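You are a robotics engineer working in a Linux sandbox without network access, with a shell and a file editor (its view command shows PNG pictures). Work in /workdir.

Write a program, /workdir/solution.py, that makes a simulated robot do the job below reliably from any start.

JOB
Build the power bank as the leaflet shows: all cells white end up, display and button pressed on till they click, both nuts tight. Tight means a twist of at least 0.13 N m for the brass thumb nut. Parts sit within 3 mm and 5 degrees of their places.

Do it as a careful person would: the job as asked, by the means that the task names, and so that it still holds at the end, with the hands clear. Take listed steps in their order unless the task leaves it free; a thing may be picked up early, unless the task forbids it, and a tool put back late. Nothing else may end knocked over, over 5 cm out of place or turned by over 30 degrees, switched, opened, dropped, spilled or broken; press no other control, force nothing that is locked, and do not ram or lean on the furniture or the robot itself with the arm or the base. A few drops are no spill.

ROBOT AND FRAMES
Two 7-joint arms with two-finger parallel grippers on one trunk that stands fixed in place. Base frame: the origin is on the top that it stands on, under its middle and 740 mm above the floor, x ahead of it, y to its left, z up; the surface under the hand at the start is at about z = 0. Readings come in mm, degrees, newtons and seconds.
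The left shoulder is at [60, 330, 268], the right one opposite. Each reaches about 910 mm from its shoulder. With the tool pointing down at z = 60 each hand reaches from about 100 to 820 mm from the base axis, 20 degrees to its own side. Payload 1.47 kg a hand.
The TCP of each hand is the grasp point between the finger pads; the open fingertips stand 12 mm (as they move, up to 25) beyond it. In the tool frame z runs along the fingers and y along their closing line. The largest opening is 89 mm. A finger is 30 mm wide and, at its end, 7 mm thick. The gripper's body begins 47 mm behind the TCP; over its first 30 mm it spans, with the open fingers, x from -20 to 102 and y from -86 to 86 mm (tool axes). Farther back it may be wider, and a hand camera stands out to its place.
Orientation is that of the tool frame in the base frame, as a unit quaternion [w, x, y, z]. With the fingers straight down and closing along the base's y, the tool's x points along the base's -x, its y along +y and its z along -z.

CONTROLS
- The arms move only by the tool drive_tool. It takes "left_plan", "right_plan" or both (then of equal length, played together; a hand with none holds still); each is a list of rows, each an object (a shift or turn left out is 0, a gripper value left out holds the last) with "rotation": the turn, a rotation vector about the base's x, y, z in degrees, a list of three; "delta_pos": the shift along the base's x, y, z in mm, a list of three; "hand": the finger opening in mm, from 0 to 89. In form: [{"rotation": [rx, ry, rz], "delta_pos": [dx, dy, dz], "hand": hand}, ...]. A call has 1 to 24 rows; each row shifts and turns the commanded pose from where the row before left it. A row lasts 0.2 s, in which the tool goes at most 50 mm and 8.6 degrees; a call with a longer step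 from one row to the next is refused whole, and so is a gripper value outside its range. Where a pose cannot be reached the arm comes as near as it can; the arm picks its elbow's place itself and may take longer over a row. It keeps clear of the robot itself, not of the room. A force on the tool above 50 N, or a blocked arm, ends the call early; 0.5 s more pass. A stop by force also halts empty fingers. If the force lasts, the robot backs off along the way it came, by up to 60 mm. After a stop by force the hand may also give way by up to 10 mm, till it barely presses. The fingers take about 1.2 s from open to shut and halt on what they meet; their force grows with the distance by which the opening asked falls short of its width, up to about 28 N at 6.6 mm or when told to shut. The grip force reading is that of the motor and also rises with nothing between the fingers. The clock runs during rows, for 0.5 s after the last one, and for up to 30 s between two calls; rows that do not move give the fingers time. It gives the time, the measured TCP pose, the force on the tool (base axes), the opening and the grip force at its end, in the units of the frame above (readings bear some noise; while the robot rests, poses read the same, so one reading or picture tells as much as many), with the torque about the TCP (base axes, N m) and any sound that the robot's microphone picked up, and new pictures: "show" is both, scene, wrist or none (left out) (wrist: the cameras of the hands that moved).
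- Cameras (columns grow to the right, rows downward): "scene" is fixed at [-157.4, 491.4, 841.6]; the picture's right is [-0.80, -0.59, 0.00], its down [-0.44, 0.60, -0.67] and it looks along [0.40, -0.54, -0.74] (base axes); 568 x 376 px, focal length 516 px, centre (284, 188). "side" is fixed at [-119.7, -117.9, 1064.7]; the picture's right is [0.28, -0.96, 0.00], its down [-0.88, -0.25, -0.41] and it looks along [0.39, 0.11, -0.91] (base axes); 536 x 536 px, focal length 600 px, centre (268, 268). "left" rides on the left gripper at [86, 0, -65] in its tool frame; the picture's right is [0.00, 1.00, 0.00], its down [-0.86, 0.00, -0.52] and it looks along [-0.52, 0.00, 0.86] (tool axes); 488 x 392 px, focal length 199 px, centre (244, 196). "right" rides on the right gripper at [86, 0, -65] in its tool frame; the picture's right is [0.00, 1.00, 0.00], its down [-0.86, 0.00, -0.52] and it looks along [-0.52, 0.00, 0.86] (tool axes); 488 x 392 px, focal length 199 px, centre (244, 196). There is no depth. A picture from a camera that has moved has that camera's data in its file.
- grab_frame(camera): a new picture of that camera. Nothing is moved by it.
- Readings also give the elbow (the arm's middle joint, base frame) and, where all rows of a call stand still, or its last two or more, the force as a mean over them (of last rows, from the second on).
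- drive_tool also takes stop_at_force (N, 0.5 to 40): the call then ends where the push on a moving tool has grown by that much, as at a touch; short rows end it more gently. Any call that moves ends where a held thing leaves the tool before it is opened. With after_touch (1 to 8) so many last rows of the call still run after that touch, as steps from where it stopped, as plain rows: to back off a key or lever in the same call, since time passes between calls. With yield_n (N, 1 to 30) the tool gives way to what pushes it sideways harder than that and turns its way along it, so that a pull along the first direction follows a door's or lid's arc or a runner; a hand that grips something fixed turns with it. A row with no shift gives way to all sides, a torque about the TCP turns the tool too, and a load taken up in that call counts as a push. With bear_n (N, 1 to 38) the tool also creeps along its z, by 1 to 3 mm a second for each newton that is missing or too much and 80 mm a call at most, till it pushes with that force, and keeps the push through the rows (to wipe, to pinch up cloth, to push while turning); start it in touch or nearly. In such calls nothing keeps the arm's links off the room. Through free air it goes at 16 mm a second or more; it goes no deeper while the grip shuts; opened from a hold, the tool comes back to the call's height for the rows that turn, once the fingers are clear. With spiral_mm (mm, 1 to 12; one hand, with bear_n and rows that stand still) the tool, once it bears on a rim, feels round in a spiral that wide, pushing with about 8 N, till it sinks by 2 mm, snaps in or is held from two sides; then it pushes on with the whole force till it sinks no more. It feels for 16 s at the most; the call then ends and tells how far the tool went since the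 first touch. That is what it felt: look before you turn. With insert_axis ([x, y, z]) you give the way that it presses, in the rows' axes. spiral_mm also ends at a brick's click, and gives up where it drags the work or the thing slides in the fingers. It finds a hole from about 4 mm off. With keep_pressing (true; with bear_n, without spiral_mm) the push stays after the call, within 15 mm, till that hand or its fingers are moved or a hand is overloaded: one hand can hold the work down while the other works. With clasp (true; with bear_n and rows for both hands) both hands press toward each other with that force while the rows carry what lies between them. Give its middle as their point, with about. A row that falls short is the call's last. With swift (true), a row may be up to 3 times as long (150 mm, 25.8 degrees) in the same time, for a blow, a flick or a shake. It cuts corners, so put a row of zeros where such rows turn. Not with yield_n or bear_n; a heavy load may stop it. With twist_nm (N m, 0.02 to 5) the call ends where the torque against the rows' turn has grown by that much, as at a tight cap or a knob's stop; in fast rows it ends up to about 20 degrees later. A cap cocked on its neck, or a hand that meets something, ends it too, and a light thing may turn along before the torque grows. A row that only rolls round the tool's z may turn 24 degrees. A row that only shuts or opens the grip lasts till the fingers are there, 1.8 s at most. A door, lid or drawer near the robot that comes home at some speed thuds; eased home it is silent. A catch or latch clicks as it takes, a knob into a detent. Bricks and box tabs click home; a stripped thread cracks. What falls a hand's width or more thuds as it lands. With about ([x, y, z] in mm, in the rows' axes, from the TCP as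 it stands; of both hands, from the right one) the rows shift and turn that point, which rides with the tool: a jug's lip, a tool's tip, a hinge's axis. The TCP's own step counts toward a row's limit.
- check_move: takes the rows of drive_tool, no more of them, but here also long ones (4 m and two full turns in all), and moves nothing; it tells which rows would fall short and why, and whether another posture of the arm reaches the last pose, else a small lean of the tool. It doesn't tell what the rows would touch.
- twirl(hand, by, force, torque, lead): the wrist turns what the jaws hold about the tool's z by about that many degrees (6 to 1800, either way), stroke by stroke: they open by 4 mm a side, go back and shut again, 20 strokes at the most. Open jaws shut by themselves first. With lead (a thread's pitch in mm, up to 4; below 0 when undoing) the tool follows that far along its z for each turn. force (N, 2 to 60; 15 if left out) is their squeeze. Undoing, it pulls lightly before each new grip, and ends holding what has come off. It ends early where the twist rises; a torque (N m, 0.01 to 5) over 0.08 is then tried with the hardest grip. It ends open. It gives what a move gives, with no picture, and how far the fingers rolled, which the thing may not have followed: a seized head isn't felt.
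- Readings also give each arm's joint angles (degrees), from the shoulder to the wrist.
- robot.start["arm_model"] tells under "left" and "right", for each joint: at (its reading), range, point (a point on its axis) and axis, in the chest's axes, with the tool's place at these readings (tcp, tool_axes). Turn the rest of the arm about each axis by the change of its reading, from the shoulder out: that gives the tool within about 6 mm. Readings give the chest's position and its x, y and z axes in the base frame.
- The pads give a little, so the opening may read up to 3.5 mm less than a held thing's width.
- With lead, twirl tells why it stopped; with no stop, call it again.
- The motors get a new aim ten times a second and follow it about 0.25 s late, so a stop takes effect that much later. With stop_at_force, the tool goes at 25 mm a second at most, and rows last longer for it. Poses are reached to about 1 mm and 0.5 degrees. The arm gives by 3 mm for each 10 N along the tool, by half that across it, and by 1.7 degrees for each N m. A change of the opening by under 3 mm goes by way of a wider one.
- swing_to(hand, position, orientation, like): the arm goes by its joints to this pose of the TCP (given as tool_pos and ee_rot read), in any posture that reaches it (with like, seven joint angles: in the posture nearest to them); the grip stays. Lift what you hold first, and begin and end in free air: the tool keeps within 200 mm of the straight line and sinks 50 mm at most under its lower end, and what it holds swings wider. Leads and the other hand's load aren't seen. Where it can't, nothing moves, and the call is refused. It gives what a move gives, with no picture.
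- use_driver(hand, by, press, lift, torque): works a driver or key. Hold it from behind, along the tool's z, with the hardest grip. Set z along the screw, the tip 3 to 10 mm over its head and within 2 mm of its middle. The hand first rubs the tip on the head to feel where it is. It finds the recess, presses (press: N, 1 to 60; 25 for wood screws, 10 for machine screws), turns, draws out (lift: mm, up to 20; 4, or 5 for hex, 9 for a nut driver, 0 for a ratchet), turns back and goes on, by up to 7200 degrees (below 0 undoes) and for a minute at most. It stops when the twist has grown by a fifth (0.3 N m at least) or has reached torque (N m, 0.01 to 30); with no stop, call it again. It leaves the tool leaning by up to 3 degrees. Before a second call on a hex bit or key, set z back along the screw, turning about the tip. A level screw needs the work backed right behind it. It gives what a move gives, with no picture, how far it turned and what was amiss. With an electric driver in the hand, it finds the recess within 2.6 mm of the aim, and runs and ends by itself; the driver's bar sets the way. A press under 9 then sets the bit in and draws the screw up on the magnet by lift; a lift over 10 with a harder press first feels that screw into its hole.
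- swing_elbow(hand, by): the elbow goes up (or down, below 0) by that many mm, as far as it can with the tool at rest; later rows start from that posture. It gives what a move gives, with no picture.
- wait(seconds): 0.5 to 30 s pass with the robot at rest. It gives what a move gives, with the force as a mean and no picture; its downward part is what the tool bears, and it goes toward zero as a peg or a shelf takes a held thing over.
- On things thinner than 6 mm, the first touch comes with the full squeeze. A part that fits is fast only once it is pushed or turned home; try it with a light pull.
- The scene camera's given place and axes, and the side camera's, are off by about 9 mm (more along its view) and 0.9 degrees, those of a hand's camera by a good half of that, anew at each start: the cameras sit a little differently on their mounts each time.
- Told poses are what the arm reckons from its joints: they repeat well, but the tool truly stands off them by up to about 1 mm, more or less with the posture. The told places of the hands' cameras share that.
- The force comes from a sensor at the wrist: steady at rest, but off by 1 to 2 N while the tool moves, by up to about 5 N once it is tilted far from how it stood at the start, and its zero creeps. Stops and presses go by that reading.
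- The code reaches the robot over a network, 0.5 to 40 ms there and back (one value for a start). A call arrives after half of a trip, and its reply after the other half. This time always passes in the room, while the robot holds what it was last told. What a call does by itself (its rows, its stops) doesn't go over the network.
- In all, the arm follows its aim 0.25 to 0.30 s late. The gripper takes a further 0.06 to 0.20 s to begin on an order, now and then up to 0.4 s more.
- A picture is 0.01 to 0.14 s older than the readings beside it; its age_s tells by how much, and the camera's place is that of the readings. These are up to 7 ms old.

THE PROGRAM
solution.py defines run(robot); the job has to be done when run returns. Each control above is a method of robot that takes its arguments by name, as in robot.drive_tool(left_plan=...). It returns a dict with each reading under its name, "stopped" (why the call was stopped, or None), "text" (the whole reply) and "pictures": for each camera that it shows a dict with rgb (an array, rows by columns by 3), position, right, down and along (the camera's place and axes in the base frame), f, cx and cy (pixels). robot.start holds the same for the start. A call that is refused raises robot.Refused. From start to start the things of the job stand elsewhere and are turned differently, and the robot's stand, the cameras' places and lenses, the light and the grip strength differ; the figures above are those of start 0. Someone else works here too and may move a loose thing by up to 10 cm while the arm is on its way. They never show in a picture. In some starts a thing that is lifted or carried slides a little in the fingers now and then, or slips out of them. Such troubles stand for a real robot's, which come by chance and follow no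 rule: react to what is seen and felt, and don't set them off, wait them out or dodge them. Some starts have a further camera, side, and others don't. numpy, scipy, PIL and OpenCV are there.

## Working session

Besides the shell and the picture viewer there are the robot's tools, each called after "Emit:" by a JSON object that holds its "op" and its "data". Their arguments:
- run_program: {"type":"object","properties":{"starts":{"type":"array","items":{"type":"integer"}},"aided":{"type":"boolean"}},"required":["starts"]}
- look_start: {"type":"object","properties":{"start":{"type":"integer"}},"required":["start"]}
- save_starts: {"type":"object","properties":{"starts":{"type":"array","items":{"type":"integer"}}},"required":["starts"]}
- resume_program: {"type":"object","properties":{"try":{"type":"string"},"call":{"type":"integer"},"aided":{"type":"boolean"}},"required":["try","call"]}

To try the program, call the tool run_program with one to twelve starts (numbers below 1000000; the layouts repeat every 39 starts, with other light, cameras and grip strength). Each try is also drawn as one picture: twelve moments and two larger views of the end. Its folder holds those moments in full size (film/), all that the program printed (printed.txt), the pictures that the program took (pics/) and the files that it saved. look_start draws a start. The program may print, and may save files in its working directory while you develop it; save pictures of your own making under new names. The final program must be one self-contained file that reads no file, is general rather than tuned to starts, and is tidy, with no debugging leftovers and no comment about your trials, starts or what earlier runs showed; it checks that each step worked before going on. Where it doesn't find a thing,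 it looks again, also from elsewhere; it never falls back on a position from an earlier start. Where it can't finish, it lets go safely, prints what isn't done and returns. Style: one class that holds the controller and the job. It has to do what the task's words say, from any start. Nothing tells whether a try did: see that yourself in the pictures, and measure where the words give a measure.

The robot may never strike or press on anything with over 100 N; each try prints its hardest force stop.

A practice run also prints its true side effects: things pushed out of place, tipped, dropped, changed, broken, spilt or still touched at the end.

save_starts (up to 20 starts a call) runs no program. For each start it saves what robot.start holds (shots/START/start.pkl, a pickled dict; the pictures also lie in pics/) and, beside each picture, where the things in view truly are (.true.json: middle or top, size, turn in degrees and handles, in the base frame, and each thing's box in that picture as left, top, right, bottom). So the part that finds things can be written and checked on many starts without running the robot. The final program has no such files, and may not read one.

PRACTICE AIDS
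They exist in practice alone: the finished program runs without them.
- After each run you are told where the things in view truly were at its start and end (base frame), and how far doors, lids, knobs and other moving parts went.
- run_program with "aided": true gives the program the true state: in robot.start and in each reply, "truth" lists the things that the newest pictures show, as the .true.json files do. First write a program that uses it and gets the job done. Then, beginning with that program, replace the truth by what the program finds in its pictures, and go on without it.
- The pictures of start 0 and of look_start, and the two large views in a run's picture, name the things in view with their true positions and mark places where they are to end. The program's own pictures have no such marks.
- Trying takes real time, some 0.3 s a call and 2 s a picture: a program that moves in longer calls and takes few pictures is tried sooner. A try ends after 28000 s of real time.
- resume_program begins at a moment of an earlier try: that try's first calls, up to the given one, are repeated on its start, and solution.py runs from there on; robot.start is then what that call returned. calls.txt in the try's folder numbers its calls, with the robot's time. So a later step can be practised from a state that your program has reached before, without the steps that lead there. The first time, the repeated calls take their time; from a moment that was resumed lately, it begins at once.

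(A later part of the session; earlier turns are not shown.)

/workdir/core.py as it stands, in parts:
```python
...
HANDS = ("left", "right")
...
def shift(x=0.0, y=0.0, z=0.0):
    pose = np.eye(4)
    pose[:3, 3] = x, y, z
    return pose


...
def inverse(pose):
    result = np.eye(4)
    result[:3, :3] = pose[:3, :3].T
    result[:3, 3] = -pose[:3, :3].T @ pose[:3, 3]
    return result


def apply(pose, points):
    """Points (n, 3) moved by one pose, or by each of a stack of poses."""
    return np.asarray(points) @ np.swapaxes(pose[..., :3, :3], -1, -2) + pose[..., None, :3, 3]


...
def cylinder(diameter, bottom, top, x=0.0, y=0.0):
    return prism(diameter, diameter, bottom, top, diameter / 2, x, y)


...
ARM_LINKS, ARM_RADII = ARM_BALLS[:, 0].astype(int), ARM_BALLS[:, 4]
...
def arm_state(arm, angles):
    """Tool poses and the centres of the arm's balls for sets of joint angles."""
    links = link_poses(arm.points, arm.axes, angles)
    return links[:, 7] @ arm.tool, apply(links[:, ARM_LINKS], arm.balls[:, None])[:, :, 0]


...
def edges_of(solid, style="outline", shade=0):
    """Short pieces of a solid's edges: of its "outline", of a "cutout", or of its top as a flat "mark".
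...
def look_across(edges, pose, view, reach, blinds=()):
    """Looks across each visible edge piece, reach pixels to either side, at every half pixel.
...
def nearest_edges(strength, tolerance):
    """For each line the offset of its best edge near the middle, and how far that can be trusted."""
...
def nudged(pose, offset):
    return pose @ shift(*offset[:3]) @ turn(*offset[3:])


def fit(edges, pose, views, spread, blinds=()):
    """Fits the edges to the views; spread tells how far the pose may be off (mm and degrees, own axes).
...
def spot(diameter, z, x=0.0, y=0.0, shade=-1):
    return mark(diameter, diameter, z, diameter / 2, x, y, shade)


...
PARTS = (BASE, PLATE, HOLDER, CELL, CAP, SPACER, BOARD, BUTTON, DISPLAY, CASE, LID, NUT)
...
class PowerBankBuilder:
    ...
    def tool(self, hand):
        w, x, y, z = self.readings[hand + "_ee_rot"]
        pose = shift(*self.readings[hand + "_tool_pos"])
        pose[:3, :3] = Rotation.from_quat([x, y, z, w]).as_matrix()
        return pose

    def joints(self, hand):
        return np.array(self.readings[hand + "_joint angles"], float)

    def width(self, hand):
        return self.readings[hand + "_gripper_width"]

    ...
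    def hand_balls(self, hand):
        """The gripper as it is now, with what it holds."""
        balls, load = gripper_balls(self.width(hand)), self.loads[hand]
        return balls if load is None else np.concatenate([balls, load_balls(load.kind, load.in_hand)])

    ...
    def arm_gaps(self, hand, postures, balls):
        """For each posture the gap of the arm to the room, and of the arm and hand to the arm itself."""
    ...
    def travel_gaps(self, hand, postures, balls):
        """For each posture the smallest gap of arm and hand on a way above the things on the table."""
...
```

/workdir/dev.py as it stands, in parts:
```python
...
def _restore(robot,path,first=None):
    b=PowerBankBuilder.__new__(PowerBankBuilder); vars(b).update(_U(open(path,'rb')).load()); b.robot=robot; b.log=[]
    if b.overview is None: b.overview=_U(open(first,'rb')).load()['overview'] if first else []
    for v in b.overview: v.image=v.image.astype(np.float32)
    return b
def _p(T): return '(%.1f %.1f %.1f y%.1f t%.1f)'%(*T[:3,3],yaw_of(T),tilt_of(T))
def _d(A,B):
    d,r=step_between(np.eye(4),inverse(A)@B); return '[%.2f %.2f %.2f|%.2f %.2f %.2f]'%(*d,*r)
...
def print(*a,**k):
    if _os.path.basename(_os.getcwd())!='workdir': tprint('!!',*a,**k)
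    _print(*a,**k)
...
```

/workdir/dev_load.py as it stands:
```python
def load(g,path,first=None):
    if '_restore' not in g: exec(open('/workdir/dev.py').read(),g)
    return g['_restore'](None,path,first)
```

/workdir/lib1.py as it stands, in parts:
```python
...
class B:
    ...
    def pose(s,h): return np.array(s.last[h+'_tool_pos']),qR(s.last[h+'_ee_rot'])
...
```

```bash
cd /workdir && grep -v found runs/033_start6/trace.txt | grep -v extra | sed -n '/^--- cell cap/,$p' | cut -c1-130 | grep -v "^  assembly" | grep -v checkpoint
```

```text
--- cell cap 579 837.2 cpu 80
  plan right 3.82 54
  refit cap (386.9 -386.8 0.2 y156.9 t0.0) [0.61 0.19 0.23|0.00 0.00 -0.04] 0.81/271
  refit cap (386.4 -386.7 0.4 y156.9 t0.0) [0.50 0.06 0.24|0.00 0.00 0.02] 0.80/566
  grip -0.82 44.8 [0.7 0.3 1.3]
  load [-0.18 0.05 0.27|-0.03 0.00 0.08] now [-0.02 0.05 -24.31|0.10 -0.09 -0.01] 0.84/275
  load [0.01 -0.02 0.00|-0.02 -0.03 0.01] now [-0.01 0.03 -24.30|0.09 -0.12 -0.01] 0.82/275
(0.2 0.1)  lower 103.5 103.48 [0.6 0.2 0.2]
  lower 58.0 95.38 [ 0.5  0.5 -0.3]
  lower 58.0 61.08 [ 0.5 -0.2  0.9]
  seated cap (162.9 26.1 61.9 y-90.3 t0.1) [-0.07 0.05 0.05|0.09 -0.00 0.03] 0.85/279
--- spacer 617 894.5 cpu 82
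  plan left 5.25 21
  refit spacer (209.3 -148.4 -0.2 y-0.8 t0.0) [-0.30 -0.32 0.00|0.00 0.00 0.00] 0.79/41
  refit spacer (209.3 -148.3 -0.2 y-0.8 t0.0) [-0.02 0.05 -0.01|0.00 0.00 0.00] 0.36/104
  search spacer [  49.3  -308.36  369.3    11.64]
!! spacer: the spacer is not where it was
  plan left 3.98 21
  refit spacer (154.8 -164.5 -0.1 y0.0 t0.0) [-0.31 -1.00 -0.00|0.00 0.00 0.00] 0.77/41
  refit spacer (154.8 -164.5 -0.1 y0.0 t0.0) [0.03 -0.07 -0.06|0.00 0.00 0.00] 0.71/103
  grip 0.17 12.0 [-0.2 -0.1  0.6]
  load [1.41 -0.07 -1.00|0.03 -4.57 0.00] now [1.93 -0.06 -28.31|-0.09 -4.67 0.19] 0.50/52
  load [-0.03 0.05 -0.09|-0.02 -0.51 -0.00] now [1.91 -0.01 -28.40|-0.11 -5.19 0.19] 0.44/52
(-0.1 0.1)  lower 103.5 103.45 [ 0.2 -0.4  0.6]
  lower 72.0 73.15 [-0.4 -0.2  3.1]
  seated spacer (162.6 -22.8 75.1 y-15.5 t0.1) [-0.15 -0.03 -0.34|0.02 -0.08 0.00] 0.71/48
--- spacer 675 984.2 cpu 87
  plan right 4.86 21
  refit spacer (500.8 -405.3 0.1 y-1.0 t0.0) [-0.49 0.26 -0.00|0.00 0.00 0.00] 0.73/43
  refit spacer (500.6 -405.1 0.2 y-1.0 t0.0) [-0.15 0.21 0.09|0.00 0.00 0.00] 0.67/107
  grip 0.15 12.0 [0.4 0.1 0.4]
  load [0.51 0.08 -0.05|-0.01 -0.55 0.00] now [0.64 0.08 -27.25|0.01 -0.38 -0.09] 0.51/49
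  load [0.09 0.02 0.06|-0.01 -0.64 -0.00] now [0.73 0.11 -27.19|-0.00 -1.03 -0.09] 0.42/49
(-0.3 0.1)(-0.5 -0.2)(0.2 0.1)  lower 103.5 106.9 [ 0.4 -0.2  0.6]
  lower 103.5 106.6 [ 0.6 -0.2  0.7]
  load [0.12 -0.03 0.06|0.01 -0.66 0.00] now [0.85 0.07 -27.12|0.01 -1.69 -0.09] 0.49/49
(0.0 0.1)  lower 103.5 106.55 [0.5 0.  0.7]
  lower 103.5 106.05 [-0.2 -0.2 -0.1]
  load [0.02 0.00 -0.14|0.00 -0.41 -0.00] now [0.88 0.08 -27.27|0.01 -2.10 -0.09] 0.49/49
(-0.3 -0.3)(-0.1 -0.2)  lower 103.5 107.62 [ 0.7 -0.1  1.2]
  lower 103.5 107.72 [ 0.4 -0.2  0.9]
  load [0.17 0.02 -0.11|-0.03 -0.28 0.00] now [1.05 0.09 -27.37|-0.02 -2.38 -0.09] 0.49/49
(-0.6 0.4)(-0.5 0.2)(-0.0 -0.7)(-0.2 -0.6)(-0.0 -0.0)  lower 103.5 105.6 [ 0.1  0.3 -0.1]
  lower 103.5 103.8 [0.6 0.1 0.7]
  lower 72.0 74.2 [ 0.7 -0.1  0.7]
  seated spacer (163.7 75.1 75.2 y-138.1 t0.1) [-0.00 0.10 -0.13|-0.02 -0.07 0.00] 0.73/50
--- control board 742 1076.9 cpu 91
  plan right 2.05 33.5
  refit board (386.0 -79.3 9.2 y-88.5 t0.8) [-0.21 -0.03 0.60|-0.26 0.98 -0.05] 0.63/224
  refit board (385.6 -79.4 9.0 y-88.4 t1.0) [0.13 -0.43 -0.24|0.54 -0.16 0.08] 0.55/449
  grip -0.88 23.9 [0.8 0.1 0.5]
  load [0.38 -0.24 -0.61|0.01 -0.60 -0.59] now [28.45 -0.24 -28.89|0.11 -0.42 -0.50] 0.63/155
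  load [0.32 -0.06 -0.24|-0.15 -0.08 -0.10] now [28.78 -0.30 -29.13|-0.05 -0.51 -0.60] 0.66/155
(0.0 0.3)(0.7 0.8)(-0.3 0.0)(0.4 -0.2)(0.5 0.0)(0.1 0.1)  lower 103.5 106.16 [ 0.5 -0.1  0. ]
  lower 103.5 103.76 [ 0.6 -0.2  0.1]
  lower 82.0 94.66 [ 0.5 -0.5 -0.1]
  lower 82.0 84.42 [ 0.1 -1.6  4.7]
  seated board (161.3 27.7 85.0 y-93.0 t0.3) [0.19 -0.05 -0.55|0.08 0.27 -0.09] 0.69/214
--- button 783 1131.1 cpu 93
  plan right 3.8 20.2
  refit button (382.5 -456.0 0.1 y-0.7 t0.0) [-0.88 0.01 0.02|0.00 0.00 0.00] 0.77/34
  refit button (382.2 -455.9 0.3 y-0.7 t0.0) [-0.33 0.06 0.18|0.00 0.00 0.00] 0.60/88
  grip 0.99 11.6 [0.9 0.4 0.4]
  load [-1.16 0.06 2.20|-0.03 -3.27 0.00] now [-1.46 0.06 -27.71|0.09 -3.17 -0.16] 0.69/47
  load [-0.23 0.01 0.30|0.01 -0.19 0.00] now [-1.71 0.07 -27.43|0.10 -3.36 -0.16] 0.69/47
  lower 84.3 91.56 [0.5 0.1 1.2]
  seated button (159.6 -1.4 92.2 y-93.2 t0.0) [-0.22 -0.20 1.66|0.02 -0.04 0.00] 0.62/53
--- display 816 1174.6 cpu 95
  plan left 4.43 29.2
  refit display (293.5 -281.1 0.5 y109.5 t0.0) [0.77 0.81 0.08|0.00 0.00 -0.25] 0.72/112
  refit display (293.4 -281.4 0.3 y109.8 t0.0) [-0.19 0.23 -0.26|0.00 0.00 0.25] 0.74/231
  grip -0.27 19.9 [-0.1 -0.3  0.4]
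  load [0.42 -0.02 0.23|-0.03 -0.91 0.05] now [-4.36 -0.02 -27.08|0.03 -1.01 0.15] 0.52/79
  load [-0.15 -0.00 -0.11|-0.02 0.25 0.00] now [-4.50 -0.03 -27.19|0.01 -0.76 0.15] 0.59/79
(0.1 -0.3)(0.1 -0.4)(0.0 0.0)  lower 84.6 91.01 [-0.1 -0.1  1.5]
  lower 84.6 90.11 [-0.2  0.1  2.1]
  seated display (161.1 21.6 87.9 y86.7 t0.1) [0.63 0.11 -1.06|0.03 -0.14 0.01] 0.58/118
--- case 854 1228.8 cpu 97
  plan left 3.04 61
  refit case (423.4 -216.4 0.2 y2.3 t0.0) [-1.12 0.05 -0.31|0.00 0.00 0.04] 0.85/414
  refit case (423.3 -216.5 0.1 y2.3 t0.0) [-0.04 -0.12 -0.06|0.00 0.00 -0.01] 0.80/843
  grip 0.35 52.1 [-0.2 -0.4  0.8]
  load [0.47 0.03 -0.00|0.14 -0.10 -0.09] now [0.67 0.03 -77.99|0.03 -0.10 0.03] 0.68/394
  load [0.01 0.01 0.02|0.01 -0.03 -0.01] now [0.68 0.04 -77.97|0.03 -0.12 0.02] 0.69/394
(-0.1 0.0)  lower 83.5 82.91 [-0.4  0.  -0.3]
  lower 9.0 12.11 [-0.1 -0.2  1.2]
  seated case (162.2 27.0 12.0 y86.8 t0.2) [0.33 -0.06 0.23|0.02 -0.23 0.02] 0.84/413
--- lid 888 1275.0 cpu 99
  plan right 7.54 61
  refit lid (490.2 -87.1 6.3 y-83.8 t11.6) [-0.13 0.41 -0.57|0.35 0.18 -0.10] 0.81/256
  refit lid (489.6 -87.0 6.8 y-83.9 t12.2) [-0.11 -0.68 0.33|-0.59 -0.15 -0.04] 0.63/548
  grip -0.9 52.1 [0.9 0.1 0.7]
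  load [1.15 0.05 -0.33|0.30 -0.19 -0.04] now [0.92 0.05 -23.12|0.42 -0.39 -0.08] 0.74/277
  load [0.13 0.00 -0.13|0.13 -0.09 -0.01] now [1.05 0.06 -23.25|0.55 -0.47 -0.10] 0.78/277
(-0.5 -0.3)(0.3 0.1)(0.3 -0.1)  lower 103.5 103.1 [0.1 0.4 0.1]
  lower 89.0 92.1 [0.8 0.  1.4]
  seated lid (161.4 28.0 93.1 y-93.1 t0.5) [-0.13 -0.04 -0.10|0.17 0.51 -0.00] 0.55/280
--- thumb nut 925 1325.1 cpu 102
  plan right 3.69 27
  refit nut (343.3 -518.6 -0.0 y-0.6 t0.0) [-0.69 -0.37 -0.00|0.00 0.00 -0.00] 0.85/58
  refit nut (343.1 -518.7 0.3 y-0.6 t0.0) [-0.25 -0.11 0.32|0.00 0.00 0.00] 0.75/124
  grip -1.1 18.1 [0.6 0.4 0.3]
  load [0.37 -0.01 0.03|0.02 -0.58 -0.00] now [0.39 -0.01 -27.67|0.13 -0.59 -0.05] 0.71/53
  load [0.11 -0.02 -0.06|0.01 -0.52 -0.00] now [0.51 -0.03 -27.73|0.14 -1.11 -0.05] 0.72/53
(0.1 0.8)(0.0 -0.2)  lower 100.0 106.59 [0.7 0.3 1.1]
  STOP 957 twirl the twist at the wrist rose to the torque asked for
  STOP 959 drive_tool stopped in row 3 (right hand): the torque grew by the amount asked; the commanded pose is now the measured o
  seated nut (156.2 -19.0 101.3 y-79.0 t0.1) [-0.19 -0.21 -0.07|-0.01 -0.10 0.00] 0.68/66
--- thumb nut 963 1536.5 cpu 106
  plan right 3.06 27
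  refit nut (505.2 -441.0 0.1 y0.2 t0.0) [-0.78 0.03 -0.01|0.00 0.00 -0.00] 0.73/58
  refit nut (505.1 -440.7 0.3 y0.2 t0.0) [-0.07 0.37 0.22|0.00 0.00 -0.00] 0.67/124
  grip -0.48 17.7 [ 0.7  0.4 -0.1]
  load [0.28 -0.02 0.07|0.01 0.64 0.00] now [0.81 -0.03 -26.75|-0.07 0.50 -0.10] 0.80/52
  load [0.01 -0.01 -0.04|0.00 0.22 -0.00] now [0.82 -0.04 -26.79|-0.07 0.72 -0.10] 0.80/52
(-0.2 0.1)(-0.0 0.0)  lower 100.0 104.18 [0.3 0.6 0.1]
  STOP 996 twirl the twist at the wrist rose to the torque asked for
  STOP 998 drive_tool stopped in row 3 (right hand): the torque grew by the amount asked; the commanded pose is now the measured o
  seated nut (163.5 75.8 100.6 y-169.9 t0.1) [0.16 -0.03 -0.10|0.09 -0.06 0.00] 0.73/66
!! done
end 1006 1749.0 cpu 109
```

```bash
cd /workdir && cat dev_load.py lg.py && cat > t7.py <<'E'
import dev_load as D
D.load(globals(),'runs/033_start1/state_0659.pkl') if False else None
E
python3 - <<'E'
exec(open('/workdir/core.py').read()); exec(open('/workdir/dev.py').read())
b=_restore(None,'runs/033_start1/state_0659.pkl')
for h in HANDS: print(h,b.joints(h),_p(b.tool(h)),_p(b.aims[h]),b.readings[h+'_elbow'])
h='right'; balls=b.hand_balls(h)
print(b.arm_gaps(h,b.joints(h)[None],balls), b.travel_gaps(h,b.joints(h)[None],balls))
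other='left'
tools,centres=arm_state(b.arms[h],b.joints(h)); ot,oc=arm_state(b.arms[other],b.joints(other))
d=np.linalg.norm(centres[0][:,None]-oc[0][None],axis=-1)-ARM_RADII[:,None]-ARM_RADII[None]
i,j=np.unravel_index(d.argmin(),d.shape); print(d.min(),i,j,centres[0][i],oc[0][j])
hc=apply(tools[0],balls[:,:3]); d=np.linalg.norm(hc[:,None]-oc[0][None],axis=-1)-balls[:,3,None]-ARM_RADII[None]
i,j=np.unravel_index(d.argmin(),d.shape); print(d.min(),balls[i],j,oc[0][j])
print(b.arms[h].limits.T)
E
ls runs/033_start1/film
```

```text
def load(g,path,first=None):
    if '_restore' not in g: exec(open('/workdir/dev.py').read(),g)
    return g['_restore'](None,path,first)
import pickle,glob,cv2,numpy as np
def views(g,run):
    log=pickle.load(open(run+'/log.pkl','rb')); fs=sorted(f for f in glob.glob(run+'/pics/*.png'))
    fs=[f for f in fs if f.endswith(('left.png','right.png'))]; fs=sorted(fs,key=lambda f:int(f.split('/')[-1].split('_')[0]))[-len(log):]
    out=[]
    for e,f in zip(log,fs):
        pic=dict(e['pic'],rgb=cv2.imread(f)[...,::-1])
        B=g['PowerBankBuilder']; b=B.__new__(B); b.readings=e['readings']; b.mounts={e['cam']:e['mount']}; b.posts=lambda:[]
        v=b.view(e['cam'],pic); v.file=f; v.tag=e['tag']; v.n=e['n']; v.rgb=pic['rgb']; v.width=b.width(e['cam']); out.append(v)
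    return out
left [ 76.4   0.8 -50.1  19.    4.3  40.3  51.2] (296.3 194.1 1098.8 y81.5 t59.9) (296.3 194.1 1098.8 y81.5 t59.9) [107.9, 303.0, 561.1]
right [  72.    43.8    4.8   65.9   -3.7   70.3 -115.7] (233.3 312.7 154.8 y-167.6 t0.2) (233.3 312.7 203.0 y-167.6 t0.2) [130.0, -99.9, 443.0]
[28.] [-38.32]
72.13010951908504 19 8 [232.77 312.32 410.15] [139.57 367.71 561.45]
17.92226882614638 [104.   6. -88.  12.] 0 [ 60.1 330.2 267. ]
[[-175. -116. -175.   -3. -175.  -95. -175.]
 [ 175.  118.  175.  181.  175.  178.  175.]]
00_0s.png
01_27s.png
02_71s.png
03_129s.png
04_182s.png
05_230s.png
06_319s.png
07_398s.png
08_546s.png
09_674s.png
10_878s.png
11_933s.png
```

```bash
cd /workdir && grep -l "left the tool" runs/*/printed.txt runs/*/trace.txt 2>/dev/null; grep -h -B6 -A3 "left the tool" runs/*/printed.txt | cut -c1-220 | head -40; ls runs | tr '\n' ' '; python3 - <<'E'
import pickle
log=pickle.load(open('runs/033_start0/log.pkl','rb'))
print(log[20]['truth'][:2])
E
```

```text
runs/008_start1/printed.txt
runs/010_start1/printed.txt
runs/011_start1/printed.txt
runs/012_start1/printed.txt
runs/013_start1/printed.txt
--- contact plate 67 140.2
plan left 5.6 54
  refit plate (179.7 -111.4 3.4 y70.5 t9.4) [2.78 1.08 -0.97|1.25 -0.35 -0.12] 0.71/271
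  refit plate (179.8 -111.7 4.7 y70.4 t10.8) [-0.24 -0.48 1.28|-1.48 0.79 -0.01] 0.67/561
  pick short 0.86 [0.1 0.1 0.1]
  STOP 80 stopped in row 1 (left hand): the held thing left the tool; the commanded pose is now the measured one
  extra 80 {'stopped in row 1 (left hand)': 'the held thing left the tool; the commanded pose is now the measured one'}
  width 0.0 [ 0.2 -0.1  0.2]
Traceback (most recent call last):
--
 lifted 44.8 [-0.3 -0.2  0.2] None
  refit plate (172.2 -110.9 0.2 y69.5 t0.8) [-0.11 -0.26 -0.12|-0.19 -0.19 0.08] 0.71/288
tips 1 23.8 w 45.2 27.9 [-0.3 -0.3  0.3] None
 lifted 45.2 [-0.1 -0.1 -0.2] None
  refit plate (172.3 -111.3 0.3 y69.4 t0.8) [-0.31 -0.27 0.09|-0.02 0.07 -0.07] 0.73/288
tips 2 28.8 w 0.0 22.3 [-1.   1.1  8.3] None
  STOP 130 stopped in row 3 (left hand): the held thing left the tool; the commanded pose is now the measured one
  extra 130 {'stopped in row 3 (left hand)': 'the held thing left the tool; the commanded pose is now the measured one'}
 lifted 0.0 [ 0.  -0.5  0.2] stopped in row 3 (left hand): the held thing left the tool; the commanded pose is now the measured one
  refit plate (171.0 -111.3 0.1 y69.6 t0.8) [-0.48 1.26 -0.15|0.10 -0.03 0.18] 0.73/288
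tips 3 28.7 w 0.0 21.8 [-0.8  1.5  8.2] None
  STOP 147 stopped in row 2 (left hand): the held thing left the tool; the commanded pose is now the measured one
  extra 147 {'stopped in row 2 (left hand)': 'the held thing left the tool; the commanded pose is now the measured one'}
 lifted 0.0 [ 0.6 -0.1  0.9] stopped in row 2 (left hand): the held thing left the tool; the commanded pose is now the measured one
  refit plate (170.8 -111.0 -0.0 y70.1 t1.1) [0.27 0.31 -0.16|0.59 -0.12 0.46] 0.73/287
tips 3.7 28.7 w 0.0 21.8 [-2.  -0.4  5.1] None
  STOP 164 stopped in row 2 (left hand): the held thing left the tool; the commanded pose is now the measured one
  extra 164 {'stopped in row 2 (left hand)': 'the held thing left the tool; the commanded pose is now the measured one'}
 lifted 0.0 [0.1 0.2 0.1] stopped in row 2 (left hand): the held thing left the tool; the commanded pose is now the measured one
--
tips 2 25.4 w 44.8 26.9 [ 0.  -0.4  0.3] None
 lifted 44.8 [-0.1 -0.1  0. ] None
  refit plate (172.6 -109.3 0.0 y69.6 t1.0) [1.62 -0.12 -0.30|0.19 -0.26 0.23] 0.71/287
[46.7, (44.8, 4.6, np.float64(25.1)), (44.8, 18.2, np.float64(25.2)), (44.8, 27.4, np.float64(25.2))]
tips 2.5 25.2 w 44.8 27.4 [0.2 0.1 0.1] None
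 lifted 44.8 [-0.2 -0.4  0. ] None
  STOP 170 stopped in row 1 (left hand): the held thing left the tool; the commanded pose is now the measured one
  extra 170 {'stopped in row 1 (left hand)': 'the held thing left the tool; the commanded pose is now the measured one'}
[46.7, (44.8, 4.6, np.float64(25.9)), (37.6, 0.1, np.float64(28.8)), (0.0, 20.1, np.float64(28.7))]
003_start0 004_start0 005_start0 006_start1 006_start2 006_start5 006_start9 007_start1 007_start18 007_start5 008_start1 009_start1 010_start1 011_start1 012_start1 013_start1 014_start5 015_start5 016_start5 017_start5 018_start5 019_start5 020_start5 021_start5 022_start5 023_start5 024_start5 025_start5 026_start5 027_start5 028_start5 029_start5 030_start0 030_start1 030_start2 030_start3 030_start4 030_start6 030_start7 030_start8 031_start7 032_start0 032_start1 032_start6 033_start0 033_start1 033_start6 [{'name': 'power bank base', 'centre': [273.0, 27.0, 54.0], 'size': [114.0, 52.0, 108.0], 'yaw': 173.0, 'tilt': 0, 'foot_top_z': [0.0, 108.0]}, {'name': 'green contact plate', 'centre': [274.0, 27.0, 6.0], 'size': [107.0, 45.0, 5.0], 'yaw': -7.0, 'tilt': 0, 'foot_top_z': [3.0, 8.0]}]
```

```bash
cd /workdir && cat > slides.py <<'E'
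import sys,pickle,numpy as np
exec(open('/workdir/core.py').read())
np.set_printoptions(suppress=True,precision=1,linewidth=170)
K={k.name:k for k in PARTS}
for run in sys.argv[1:]:
    log=pickle.load(open(run+'/log.pkl','rb')); last=None; out=[]
    for e in log:
        if not e['load']: last=None; continue
        name,ih=e['load']; r=e['readings']; h=e['cam']
        w,x,y,z=r[h+'_ee_rot']; T=shift(*r[h+'_tool_pos']); T[:3,:3]=Rotation.from_quat([x,y,z,w]).as_matrix()
        c=[t for t in e['truth'] or [] if t['name'].endswith(name)]
        if not c: continue
        k=K[name]; top=max((s.pose[2,3]+s.half[2]) for s in k.solids)
        est=apply(T@ih,[(0,0,top/2)])[0]; t=min(c,key=lambda t:np.linalg.norm(t['centre']-est))
        d=T[:3,:3].T@(t['centre']-est)
        if last is None: out.append('%s@%d %s t%d'%(name.split()[-1],e['n'],d,t['tilt']))
        elif np.abs(d).max()>1.6: out.append('   later@%d %s t%d'%(e['n'],d,t['tilt']))
        last=1
    print(run); print('; '.join(out))
E
python3 slides.py runs/033_start*
```

```text
runs/033_start0
plate@61 [0.2 0.1 0.3] t0; holder@100 [-0.6 -0.1  0.8] t0; cell@138 [ 0.5  0.5 -0.3] t0; cell@172 [ 0.1 -0.3 -0.9] t0; cell@208 [ 0.8  0.4 -0.7] t0; cell@242 [ 0.6 -0.2  0.3] t0;    later@246 [ 1.8 -0.3 -2.8] t1;    later@255 [ 1.7 -0.3 -2.8] t1;    later@267 [ 1.7  0.4 -2.2] t1;    later@276 [ 2.3  0.  -2.7] t1;    later@287 [ 1.4 -0.8 -2.9] t1;    later@298 [ 1.9 -0.4 -2.1] t1;    later@316 [ 2.  -0.1 -3. ] t1;    later@320 [ 1.4 -0.1 -2.6] t1;    later@331 [ 1.7  0.1 -2.3] t1;    later@346 [ 1.9  0.1 -2.6] t1;    later@353 [ 1.3  0.2 -2.4] t1;    later@365 [ 1.9  0.4 -2.7] t1;    later@379 [ 1.6 -0.7 -2.5] t1;    later@396 [ 1.9 -0.3 -2.4] t1;    later@400 [ 2.3  0.1 -2.3] t1;    later@413 [ 1.7 -0.6 -2.4] t1;    later@424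 [ 2.1  0.1 -2.1] t1;    later@434 [ 1.9 -0.4 -2.2] t1;    later@446 [ 1.5  0.1 -2.4] t1;    later@456 [ 1.3 -0.4 -2.5] t1;    later@470 [ 1.7 -0.2 -1.9] t1;    later@474 [ 1.9 -0.6 -2.6] t0;    later@488 [ 2.  -0.4 -3. ] t1;    later@499 [ 2.1 -0.1 -2.9] t1;    later@511 [ 2.2 -0.1 -2. ] t1;    later@522 [ 1.5  0.3 -2.7] t1;    later@533 [ 1.1 -0.4 -2. ] t1;    later@551 [ 1.9 -0.5 -2.6] t1;    later@555 [ 1.7  0.2 -2.4] t1;    later@567 [ 1.2 -0.4 -2.6] t1;    later@579 [ 1.9  0.  -2.8] t1;    later@586 [ 2.3  0.1 -2.7] t1;    later@595 [ 1.6 -0.1 -2.5] t0;    later@609 [ 1.8 -0.5 -2.8] t1;    later@624 [ 1.4 -0.4 -2.5] t1;    later@628 [ 2.   0.2 -2.8] t0;    later@642 [ 1.4 -0.3 -2.4] t1;    later@655 [ 1.7 -0.4 -2.2] t1;    later@667 [ 1.5 -0.6 -2.5] t1;    later@681 [ 1.8  0.4 -2. ] t1;    later@695 [ 2.3 -0.  -3. ] t1;    later@710 [ 1.9  0.4 -2.5] t1;    later@714 [ 1.4  0.  -2.4] t1;    later@727 [ 1.3 -0.  -2.5] t1;    later@740 [ 2.1 -0.3 -2.4] t1;    later@756 [ 1.5 -0.1 -2.6] t1;    later@765 [ 1.5  0.4 -2.3] t1;    later@778 [ 1.7  0.4 -2.3] t1;    later@792 [ 1.3 -0.1 -2.6] t1;    later@796 [ 1.9 -0.1 -2. ] t1;    later@807 [ 1.2 -0.9 -2.4] t1;    later@819 [ 1.5  0.2 -2.4] t1;    later@829 [ 1.3 -0.3 -2.3] t1;    later@839 [ 1.1 -0.3 -2.5] t1;    later@852 [ 1.6  0.1 -1.9] t0
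runs/033_start1
plate@67 [ 2.1  0.8 -0.4] t1; holder@102 [0.9 0.5 0.8] t0; cell@138 [-0.1  0.4 -0.9] t0; cell@172 [ 0.3 -0.7 -0.8] t0; cell@209 [-0.1 -0.  -0.6] t0; cell@242 [-0.4 -0.5 -0.5] t1;    later@246 [ 1.   0.1 -2.3] t0;    later@255 [ 0.6 -0.1 -1.8] t1;    later@266 [ 1.1  0.4 -1.9] t2;    later@273 [ 0.5  0.2 -1.7] t1;    later@285 [ 0.5  0.6 -1.9] t2;    later@330 [-1.8 -0.4 -0.1] t3;    later@360 [-1.8 -0.8 -1. ] t3;    later@374 [-1.9  0.  -0.6] t3;    later@378 [ 0.9  0.4 -1.7] t0;    later@386 [-2.5 -0.2 -0.5] t4;    later@397 [-2.  -0.1 -0.4] t4;    later@419 [-2.1  0.1 -0.7] t3;    later@433 [-1.2 -0.3  2. ] t3;    later@437 [ 1.  -0.3 -1.6] t1;    later@445 [-2.7  0.5 -0.3] t4;    later@452 [-1.7  0.1 -0.3] t4;    later@495 [ 1.3  0.1 -1.7] t0; cell@529 [-0.  -0.3  1.4] t0;    later@533 [ 0.9  0.2 -1.7] t0; cell@565 [ 0.1 -0.8 -0. ] t0;    later@569 [ 1.8 -0.2 -2.5] t0; cell@599 [ 0.3 -0.3 -0.3] t1
runs/033_start6
base@72 [ 0.   0.4 -0. ] t0; plate@101 [-0.2  0.6  0.7] t0; holder@143 [-1.4 -0.3  1.6] t0; cell@182 [-0.7  0.  -0.7] t1; cell@243 [-0.5  1.  -0.2] t0; cell@288 [-0.6  0.9 -0.3] t0; cell@328 [-0.6  0.4  0.2] t0; cell@462 [ 1.4  1.  -0.3] t1;    later@466 [ 2.   0.6 -0.7] t1; cell@499 [ 0.8  0.2 -0.4] t1;    later@503 [ 1.7  0.3 -0.2] t1; cell@533 [ 0.6 -0.6 -0.6] t0; cell@567 [ 1.  -0.5 -0.5] t0; cap@604 [-0.3  0.4  0.5] t0; spacer@664 [ 0.5 -0.4  0.4] t0;    later@668 [ 1.9 -0.5 -1.6] t4; spacer@702 [-0.4  1.3 -0.1] t2; board@765 [-1.3 -0.3  0.9] t1; case@876 [ 0.1 -0.1  0. ] t0
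```

```bash
cd /workdir && cat > lg.py <<'E'
import pickle,glob,cv2,numpy as np
from types import SimpleNamespace
def entries(run):
    log=pickle.load(open(run+'/log.pkl','rb')); fs=sorted(f for f in glob.glob(run+'/pics/*.png'))
    fs=[f for f in fs if f.endswith(('left.png','right.png'))]; fs=sorted(fs,key=lambda f:int(f.split('/')[-1].split('_')[0]))[-len(log):]
    for e,f in zip(log,fs): e['file']=f
    return log
def view(g,e,posts=()):
    K={k.name:k for k in g['PARTS']}
    pic=dict(e['pic'],rgb=cv2.imread(e['file'])[...,::-1])
    B=g['PowerBankBuilder']; b=B.__new__(B); b.readings=e['readings']; b.mounts={e['cam']:e['mount']}; b.posts=lambda:list(posts)
    b.loads={e['cam']:e['load'] and SimpleNamespace(kind=K[e['load'][0]],in_hand=e['load'][1])}
    v=b.view(e['cam'],pic); v.file=e['file']; v.tag=e['tag']; v.n=e['n']; v.rgb=pic['rgb']; v.width=b.width(e['cam']); v.load=b.loads[e['cam']]
    return v
def views(g,run): return [view(g,e) for e in entries(run)]
def draw(g,v,edges,pose,scale=5,half=45,blinds=(),col=(0,255,0),centre=None):
    local=g['inverse'](pose)@v.pose; rays=local[:3,3]-edges['point']
    f,w=(edges['face']*rays).sum(1)>0,(edges['wall']*rays).sum(1)>0
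    pts=g['apply'](pose,edges['point']); keep=np.where(edges['flat'],f,f!=w)&~g['hidden'](v.pose[:3,3],pts,list(blinds))
    px,_=g['project'](v,pts); c=(px.mean(0) if centre is None else centre).round().astype(int)
    im=cv2.warpAffine(v.rgb,np.array([[scale,0,scale*(half-c[0])],[0,scale,scale*(half-c[1])]],float),(2*half*scale,)*2,flags=cv2.INTER_CUBIC)
    im=(255*(im/255.)**0.7).astype(np.uint8)
    for p in px[keep]: cv2.circle(im,tuple(((p-c+half)*scale).round().astype(int).tolist()),1,col,-1)
    return im
E
cat > t7.py <<'E'
exec(open('/workdir/core.py').read()); exec(open('/workdir/dev.py').read())
import lg
ims=[]
for run,ns in (('runs/033_start0',(208,242,246)),('runs/033_start1',(242,565))):
  for e in lg.entries(run):
    if e['n'] in ns:
        v=lg.view(globals(),e); v.blinds=v.fingers; L=v.load
        for sp in ((0.5,0.3,0.4,0.3,0.7,0.01),(1.3,0.3,0.9,0.5,1.7,0.01),(4,0.3,2.8,0.5,5.2,0.01)):
            pose,s,n=fit(L.kind.edges,v.tool@L.in_hand,[v],sp); print(run,e['n'],_d(L.in_hand,inverse(v.tool)@pose),'%.2f %.0f'%(s,n))
        ims.append(lg.draw(globals(),v,L.kind.edges,v.tool@L.in_hand,4,50,v.fingers))
cv2.imwrite('v/a.png',np.hstack(ims[:2]+ims[3:])[...,::-1])
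E
export OMP_NUM_THREADS=1; python3 t7.py
```

```text
runs/033_start0 208 [0.21 0.32 -0.05|0.06 -0.05 0.00] 0.54 85
runs/033_start0 208 [0.58 0.31 -0.47|0.13 -0.01 0.00] 0.57 85
runs/033_start0 208 [1.37 0.23 -1.81|0.13 0.49 0.00] 0.61 86
runs/033_start0 242 [0.18 0.10 -0.15|0.04 -0.19 0.00] 0.58 81
runs/033_start0 242 [0.62 0.11 -0.82|0.06 -0.12 0.00] 0.63 82
runs/033_start0 242 [1.43 0.11 -2.34|0.09 0.52 0.00] 0.71 82
runs/033_start0 246 [-0.11 -0.06 -0.03|0.00 0.10 -0.00] 0.56 83
runs/033_start0 246 [-0.28 -0.07 -0.04|-0.00 0.27 -0.00] 0.56 84
runs/033_start0 246 [-0.31 -0.09 -0.11|0.00 0.38 -0.00] 0.57 84
runs/033_start1 242 [0.30 -0.37 -0.06|-0.04 -0.06 0.00] 0.60 82
runs/033_start1 242 [0.86 -0.40 -0.59|-0.14 -0.15 0.00] 0.65 79
runs/033_start1 242 [1.62 -0.37 -1.90|-0.22 0.33 -0.00] 0.71 81
runs/033_start1 565 [0.29 -0.05 -0.05|-0.04 -0.03 -0.00] 0.57 80
runs/033_start1 565 [0.81 -0.08 -0.49|-0.07 -0.12 -0.00] 0.61 80
runs/033_start1 565 [1.62 -0.08 -1.91|-0.10 0.42 -0.00] 0.67 81
```

View /workdir/v/a.png

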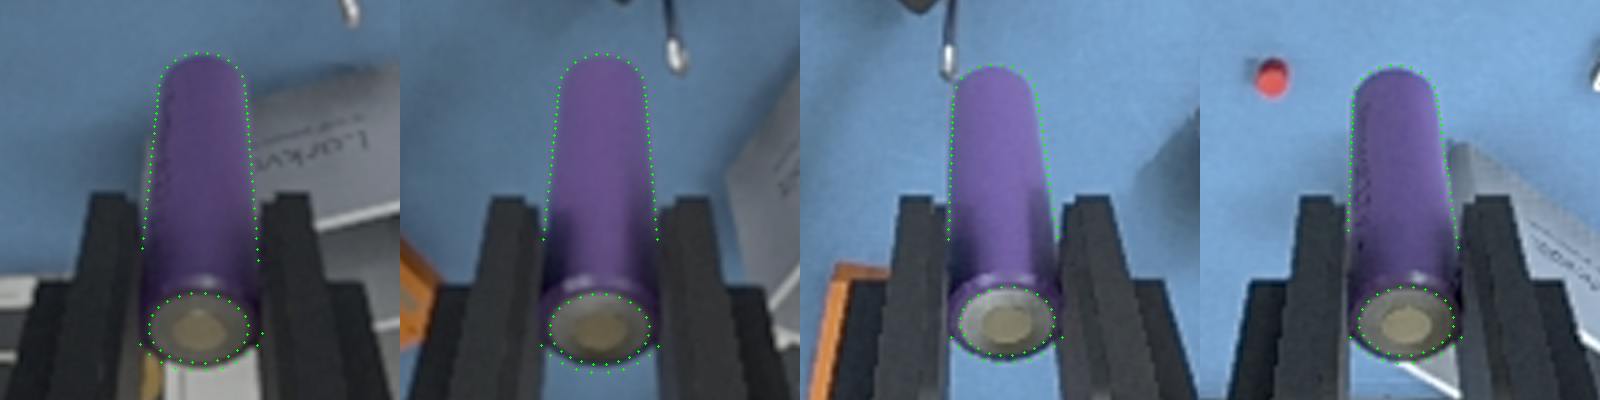

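```bash
cd /workdir && cat > t7.py <<'E'
exec(open('/workdir/core.py').read()); exec(open('/workdir/dev.py').read())
import lg,itertools
V={}
for run in ('runs/033_start0','runs/033_start1','runs/033_start6'):
  last=None
  for e in lg.entries(run):
    if e['load'] and last is None:
        v=lg.view(globals(),e); v.blinds=v.fingers; V.setdefault(e['load'][0],[]).append(v)
    last=e['load']
def score(vs,edges):
    out=[]
    for v in vs:
        pose=v.tool@v.load.in_hand
        m,w,s=look_across(edges,pose,v,3); off=np.zeros(6); sp=np.array((0.4,0.3,0.05,0.3,0.3,0.01))
        for tol in (1.5,1,0.8):
            m,w,s=look_across(edges,nudged(pose,off),v,3); mi,tr=nearest_edges(s,tol); W=m.T*w*tr
            off=off+np.linalg.solve(W@m+np.diag(sp**-2.),W@mi-off/sp**2)
        out.append((w*tr).sum()/w.sum())
    return np.mean(out)
def model(d,b,t,sd,sz): return np.concatenate([edges_of(cylinder(d,b,t)),spot(sd,sz,shade=1)])
p=[18.2,0,64.7,14,65]; print(score(V['cell'],model(*p)))
for rnd in range(2):
  for i in range(5):
    c=[(score(V['cell'],model(*(p[:i]+[p[i]+d]+p[i+1:]))),p[i]+d) for d in np.array([-3,-2,-1,0,1,2,3])*(0.15,0.6,0.4,0.2,0.2)[i]]
    p[i]=max(c)[1]; print(i,np.round(p,2),round(max(c)[0],3))
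E=model(*p)
for v in V['cell']:
    pose,s,n=fit(E,v.tool@v.load.in_hand,[v],(4,0.3,2.8,0.5,5.2,0.01)); print(_d(v.load.in_hand,inverse(v.tool)@pose),'%.2f %.0f'%(s,n))
E
export OMP_NUM_THREADS=1; python3 t7.py
```

```text
0.6024229278008635
0 [17.9  0.  64.7 14.  65. ] 0.609
1 [17.9  0.6 64.7 14.  65. ] 0.62
2 [17.9  0.6 64.3 14.  65. ] 0.638
3 [17.9  0.6 64.3 13.8 65. ] 0.65
4 [17.9  0.6 64.3 13.8 65. ] 0.65
0 [18.2  0.6 64.3 13.8 65. ] 0.665
1 [18.2  0.6 64.3 13.8 65. ] 0.665
2 [18.2  0.6 64.3 13.8 65. ] 0.665
3 [18.2  0.6 64.3 13.8 65. ] 0.665
4 [18.2  0.6 64.3 13.8 65. ] 0.665
[0.81 0.30 -0.90|0.03 0.39 0.00] 0.69 81
[0.57 0.18 -0.66|0.21 0.21 0.00] 0.73 81
[0.36 0.30 -0.41|0.16 0.16 0.00] 0.62 84
[0.62 0.11 -1.16|0.07 0.23 0.00] 0.71 82
[0.10 0.22 -0.40|-0.02 0.08 -0.00] 0.70 78
[0.08 -0.08 0.04|-0.03 -0.01 -0.00] 0.78 78
[0.51 0.01 -0.60|-0.18 0.16 -0.00] 0.75 79
[0.91 -0.40 -0.88|-0.18 0.11 0.00] 0.73 80
[0.49 -0.02 -2.06|-0.11 -0.04 0.00] 0.76 78
[0.71 -0.08 -0.62|-0.07 0.14 -0.00] 0.69 80
[0.20 -0.06 0.01|-0.08 -0.05 -0.00] 0.73 78
[0.23 -0.37 0.40|-0.25 0.20 0.00] 0.62 81
[-0.53 -0.34 0.70|-0.22 0.11 0.00] 0.75 81
[0.48 0.30 -0.13|-0.01 0.12 -0.00] 0.68 85
[-0.84 -0.23 1.37|0.02 -0.07 0.00] 0.62 86
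[0.56 0.34 -0.20|0.28 0.25 -0.00] 0.72 78
[0.43 0.34 -0.50|0.13 -0.00 0.00] 0.65 86
[0.54 -0.15 -0.73|-0.00 0.10 0.00] 0.69 80
[0.80 -0.09 -0.39|-0.01 -0.01 0.00] 0.68 80
```

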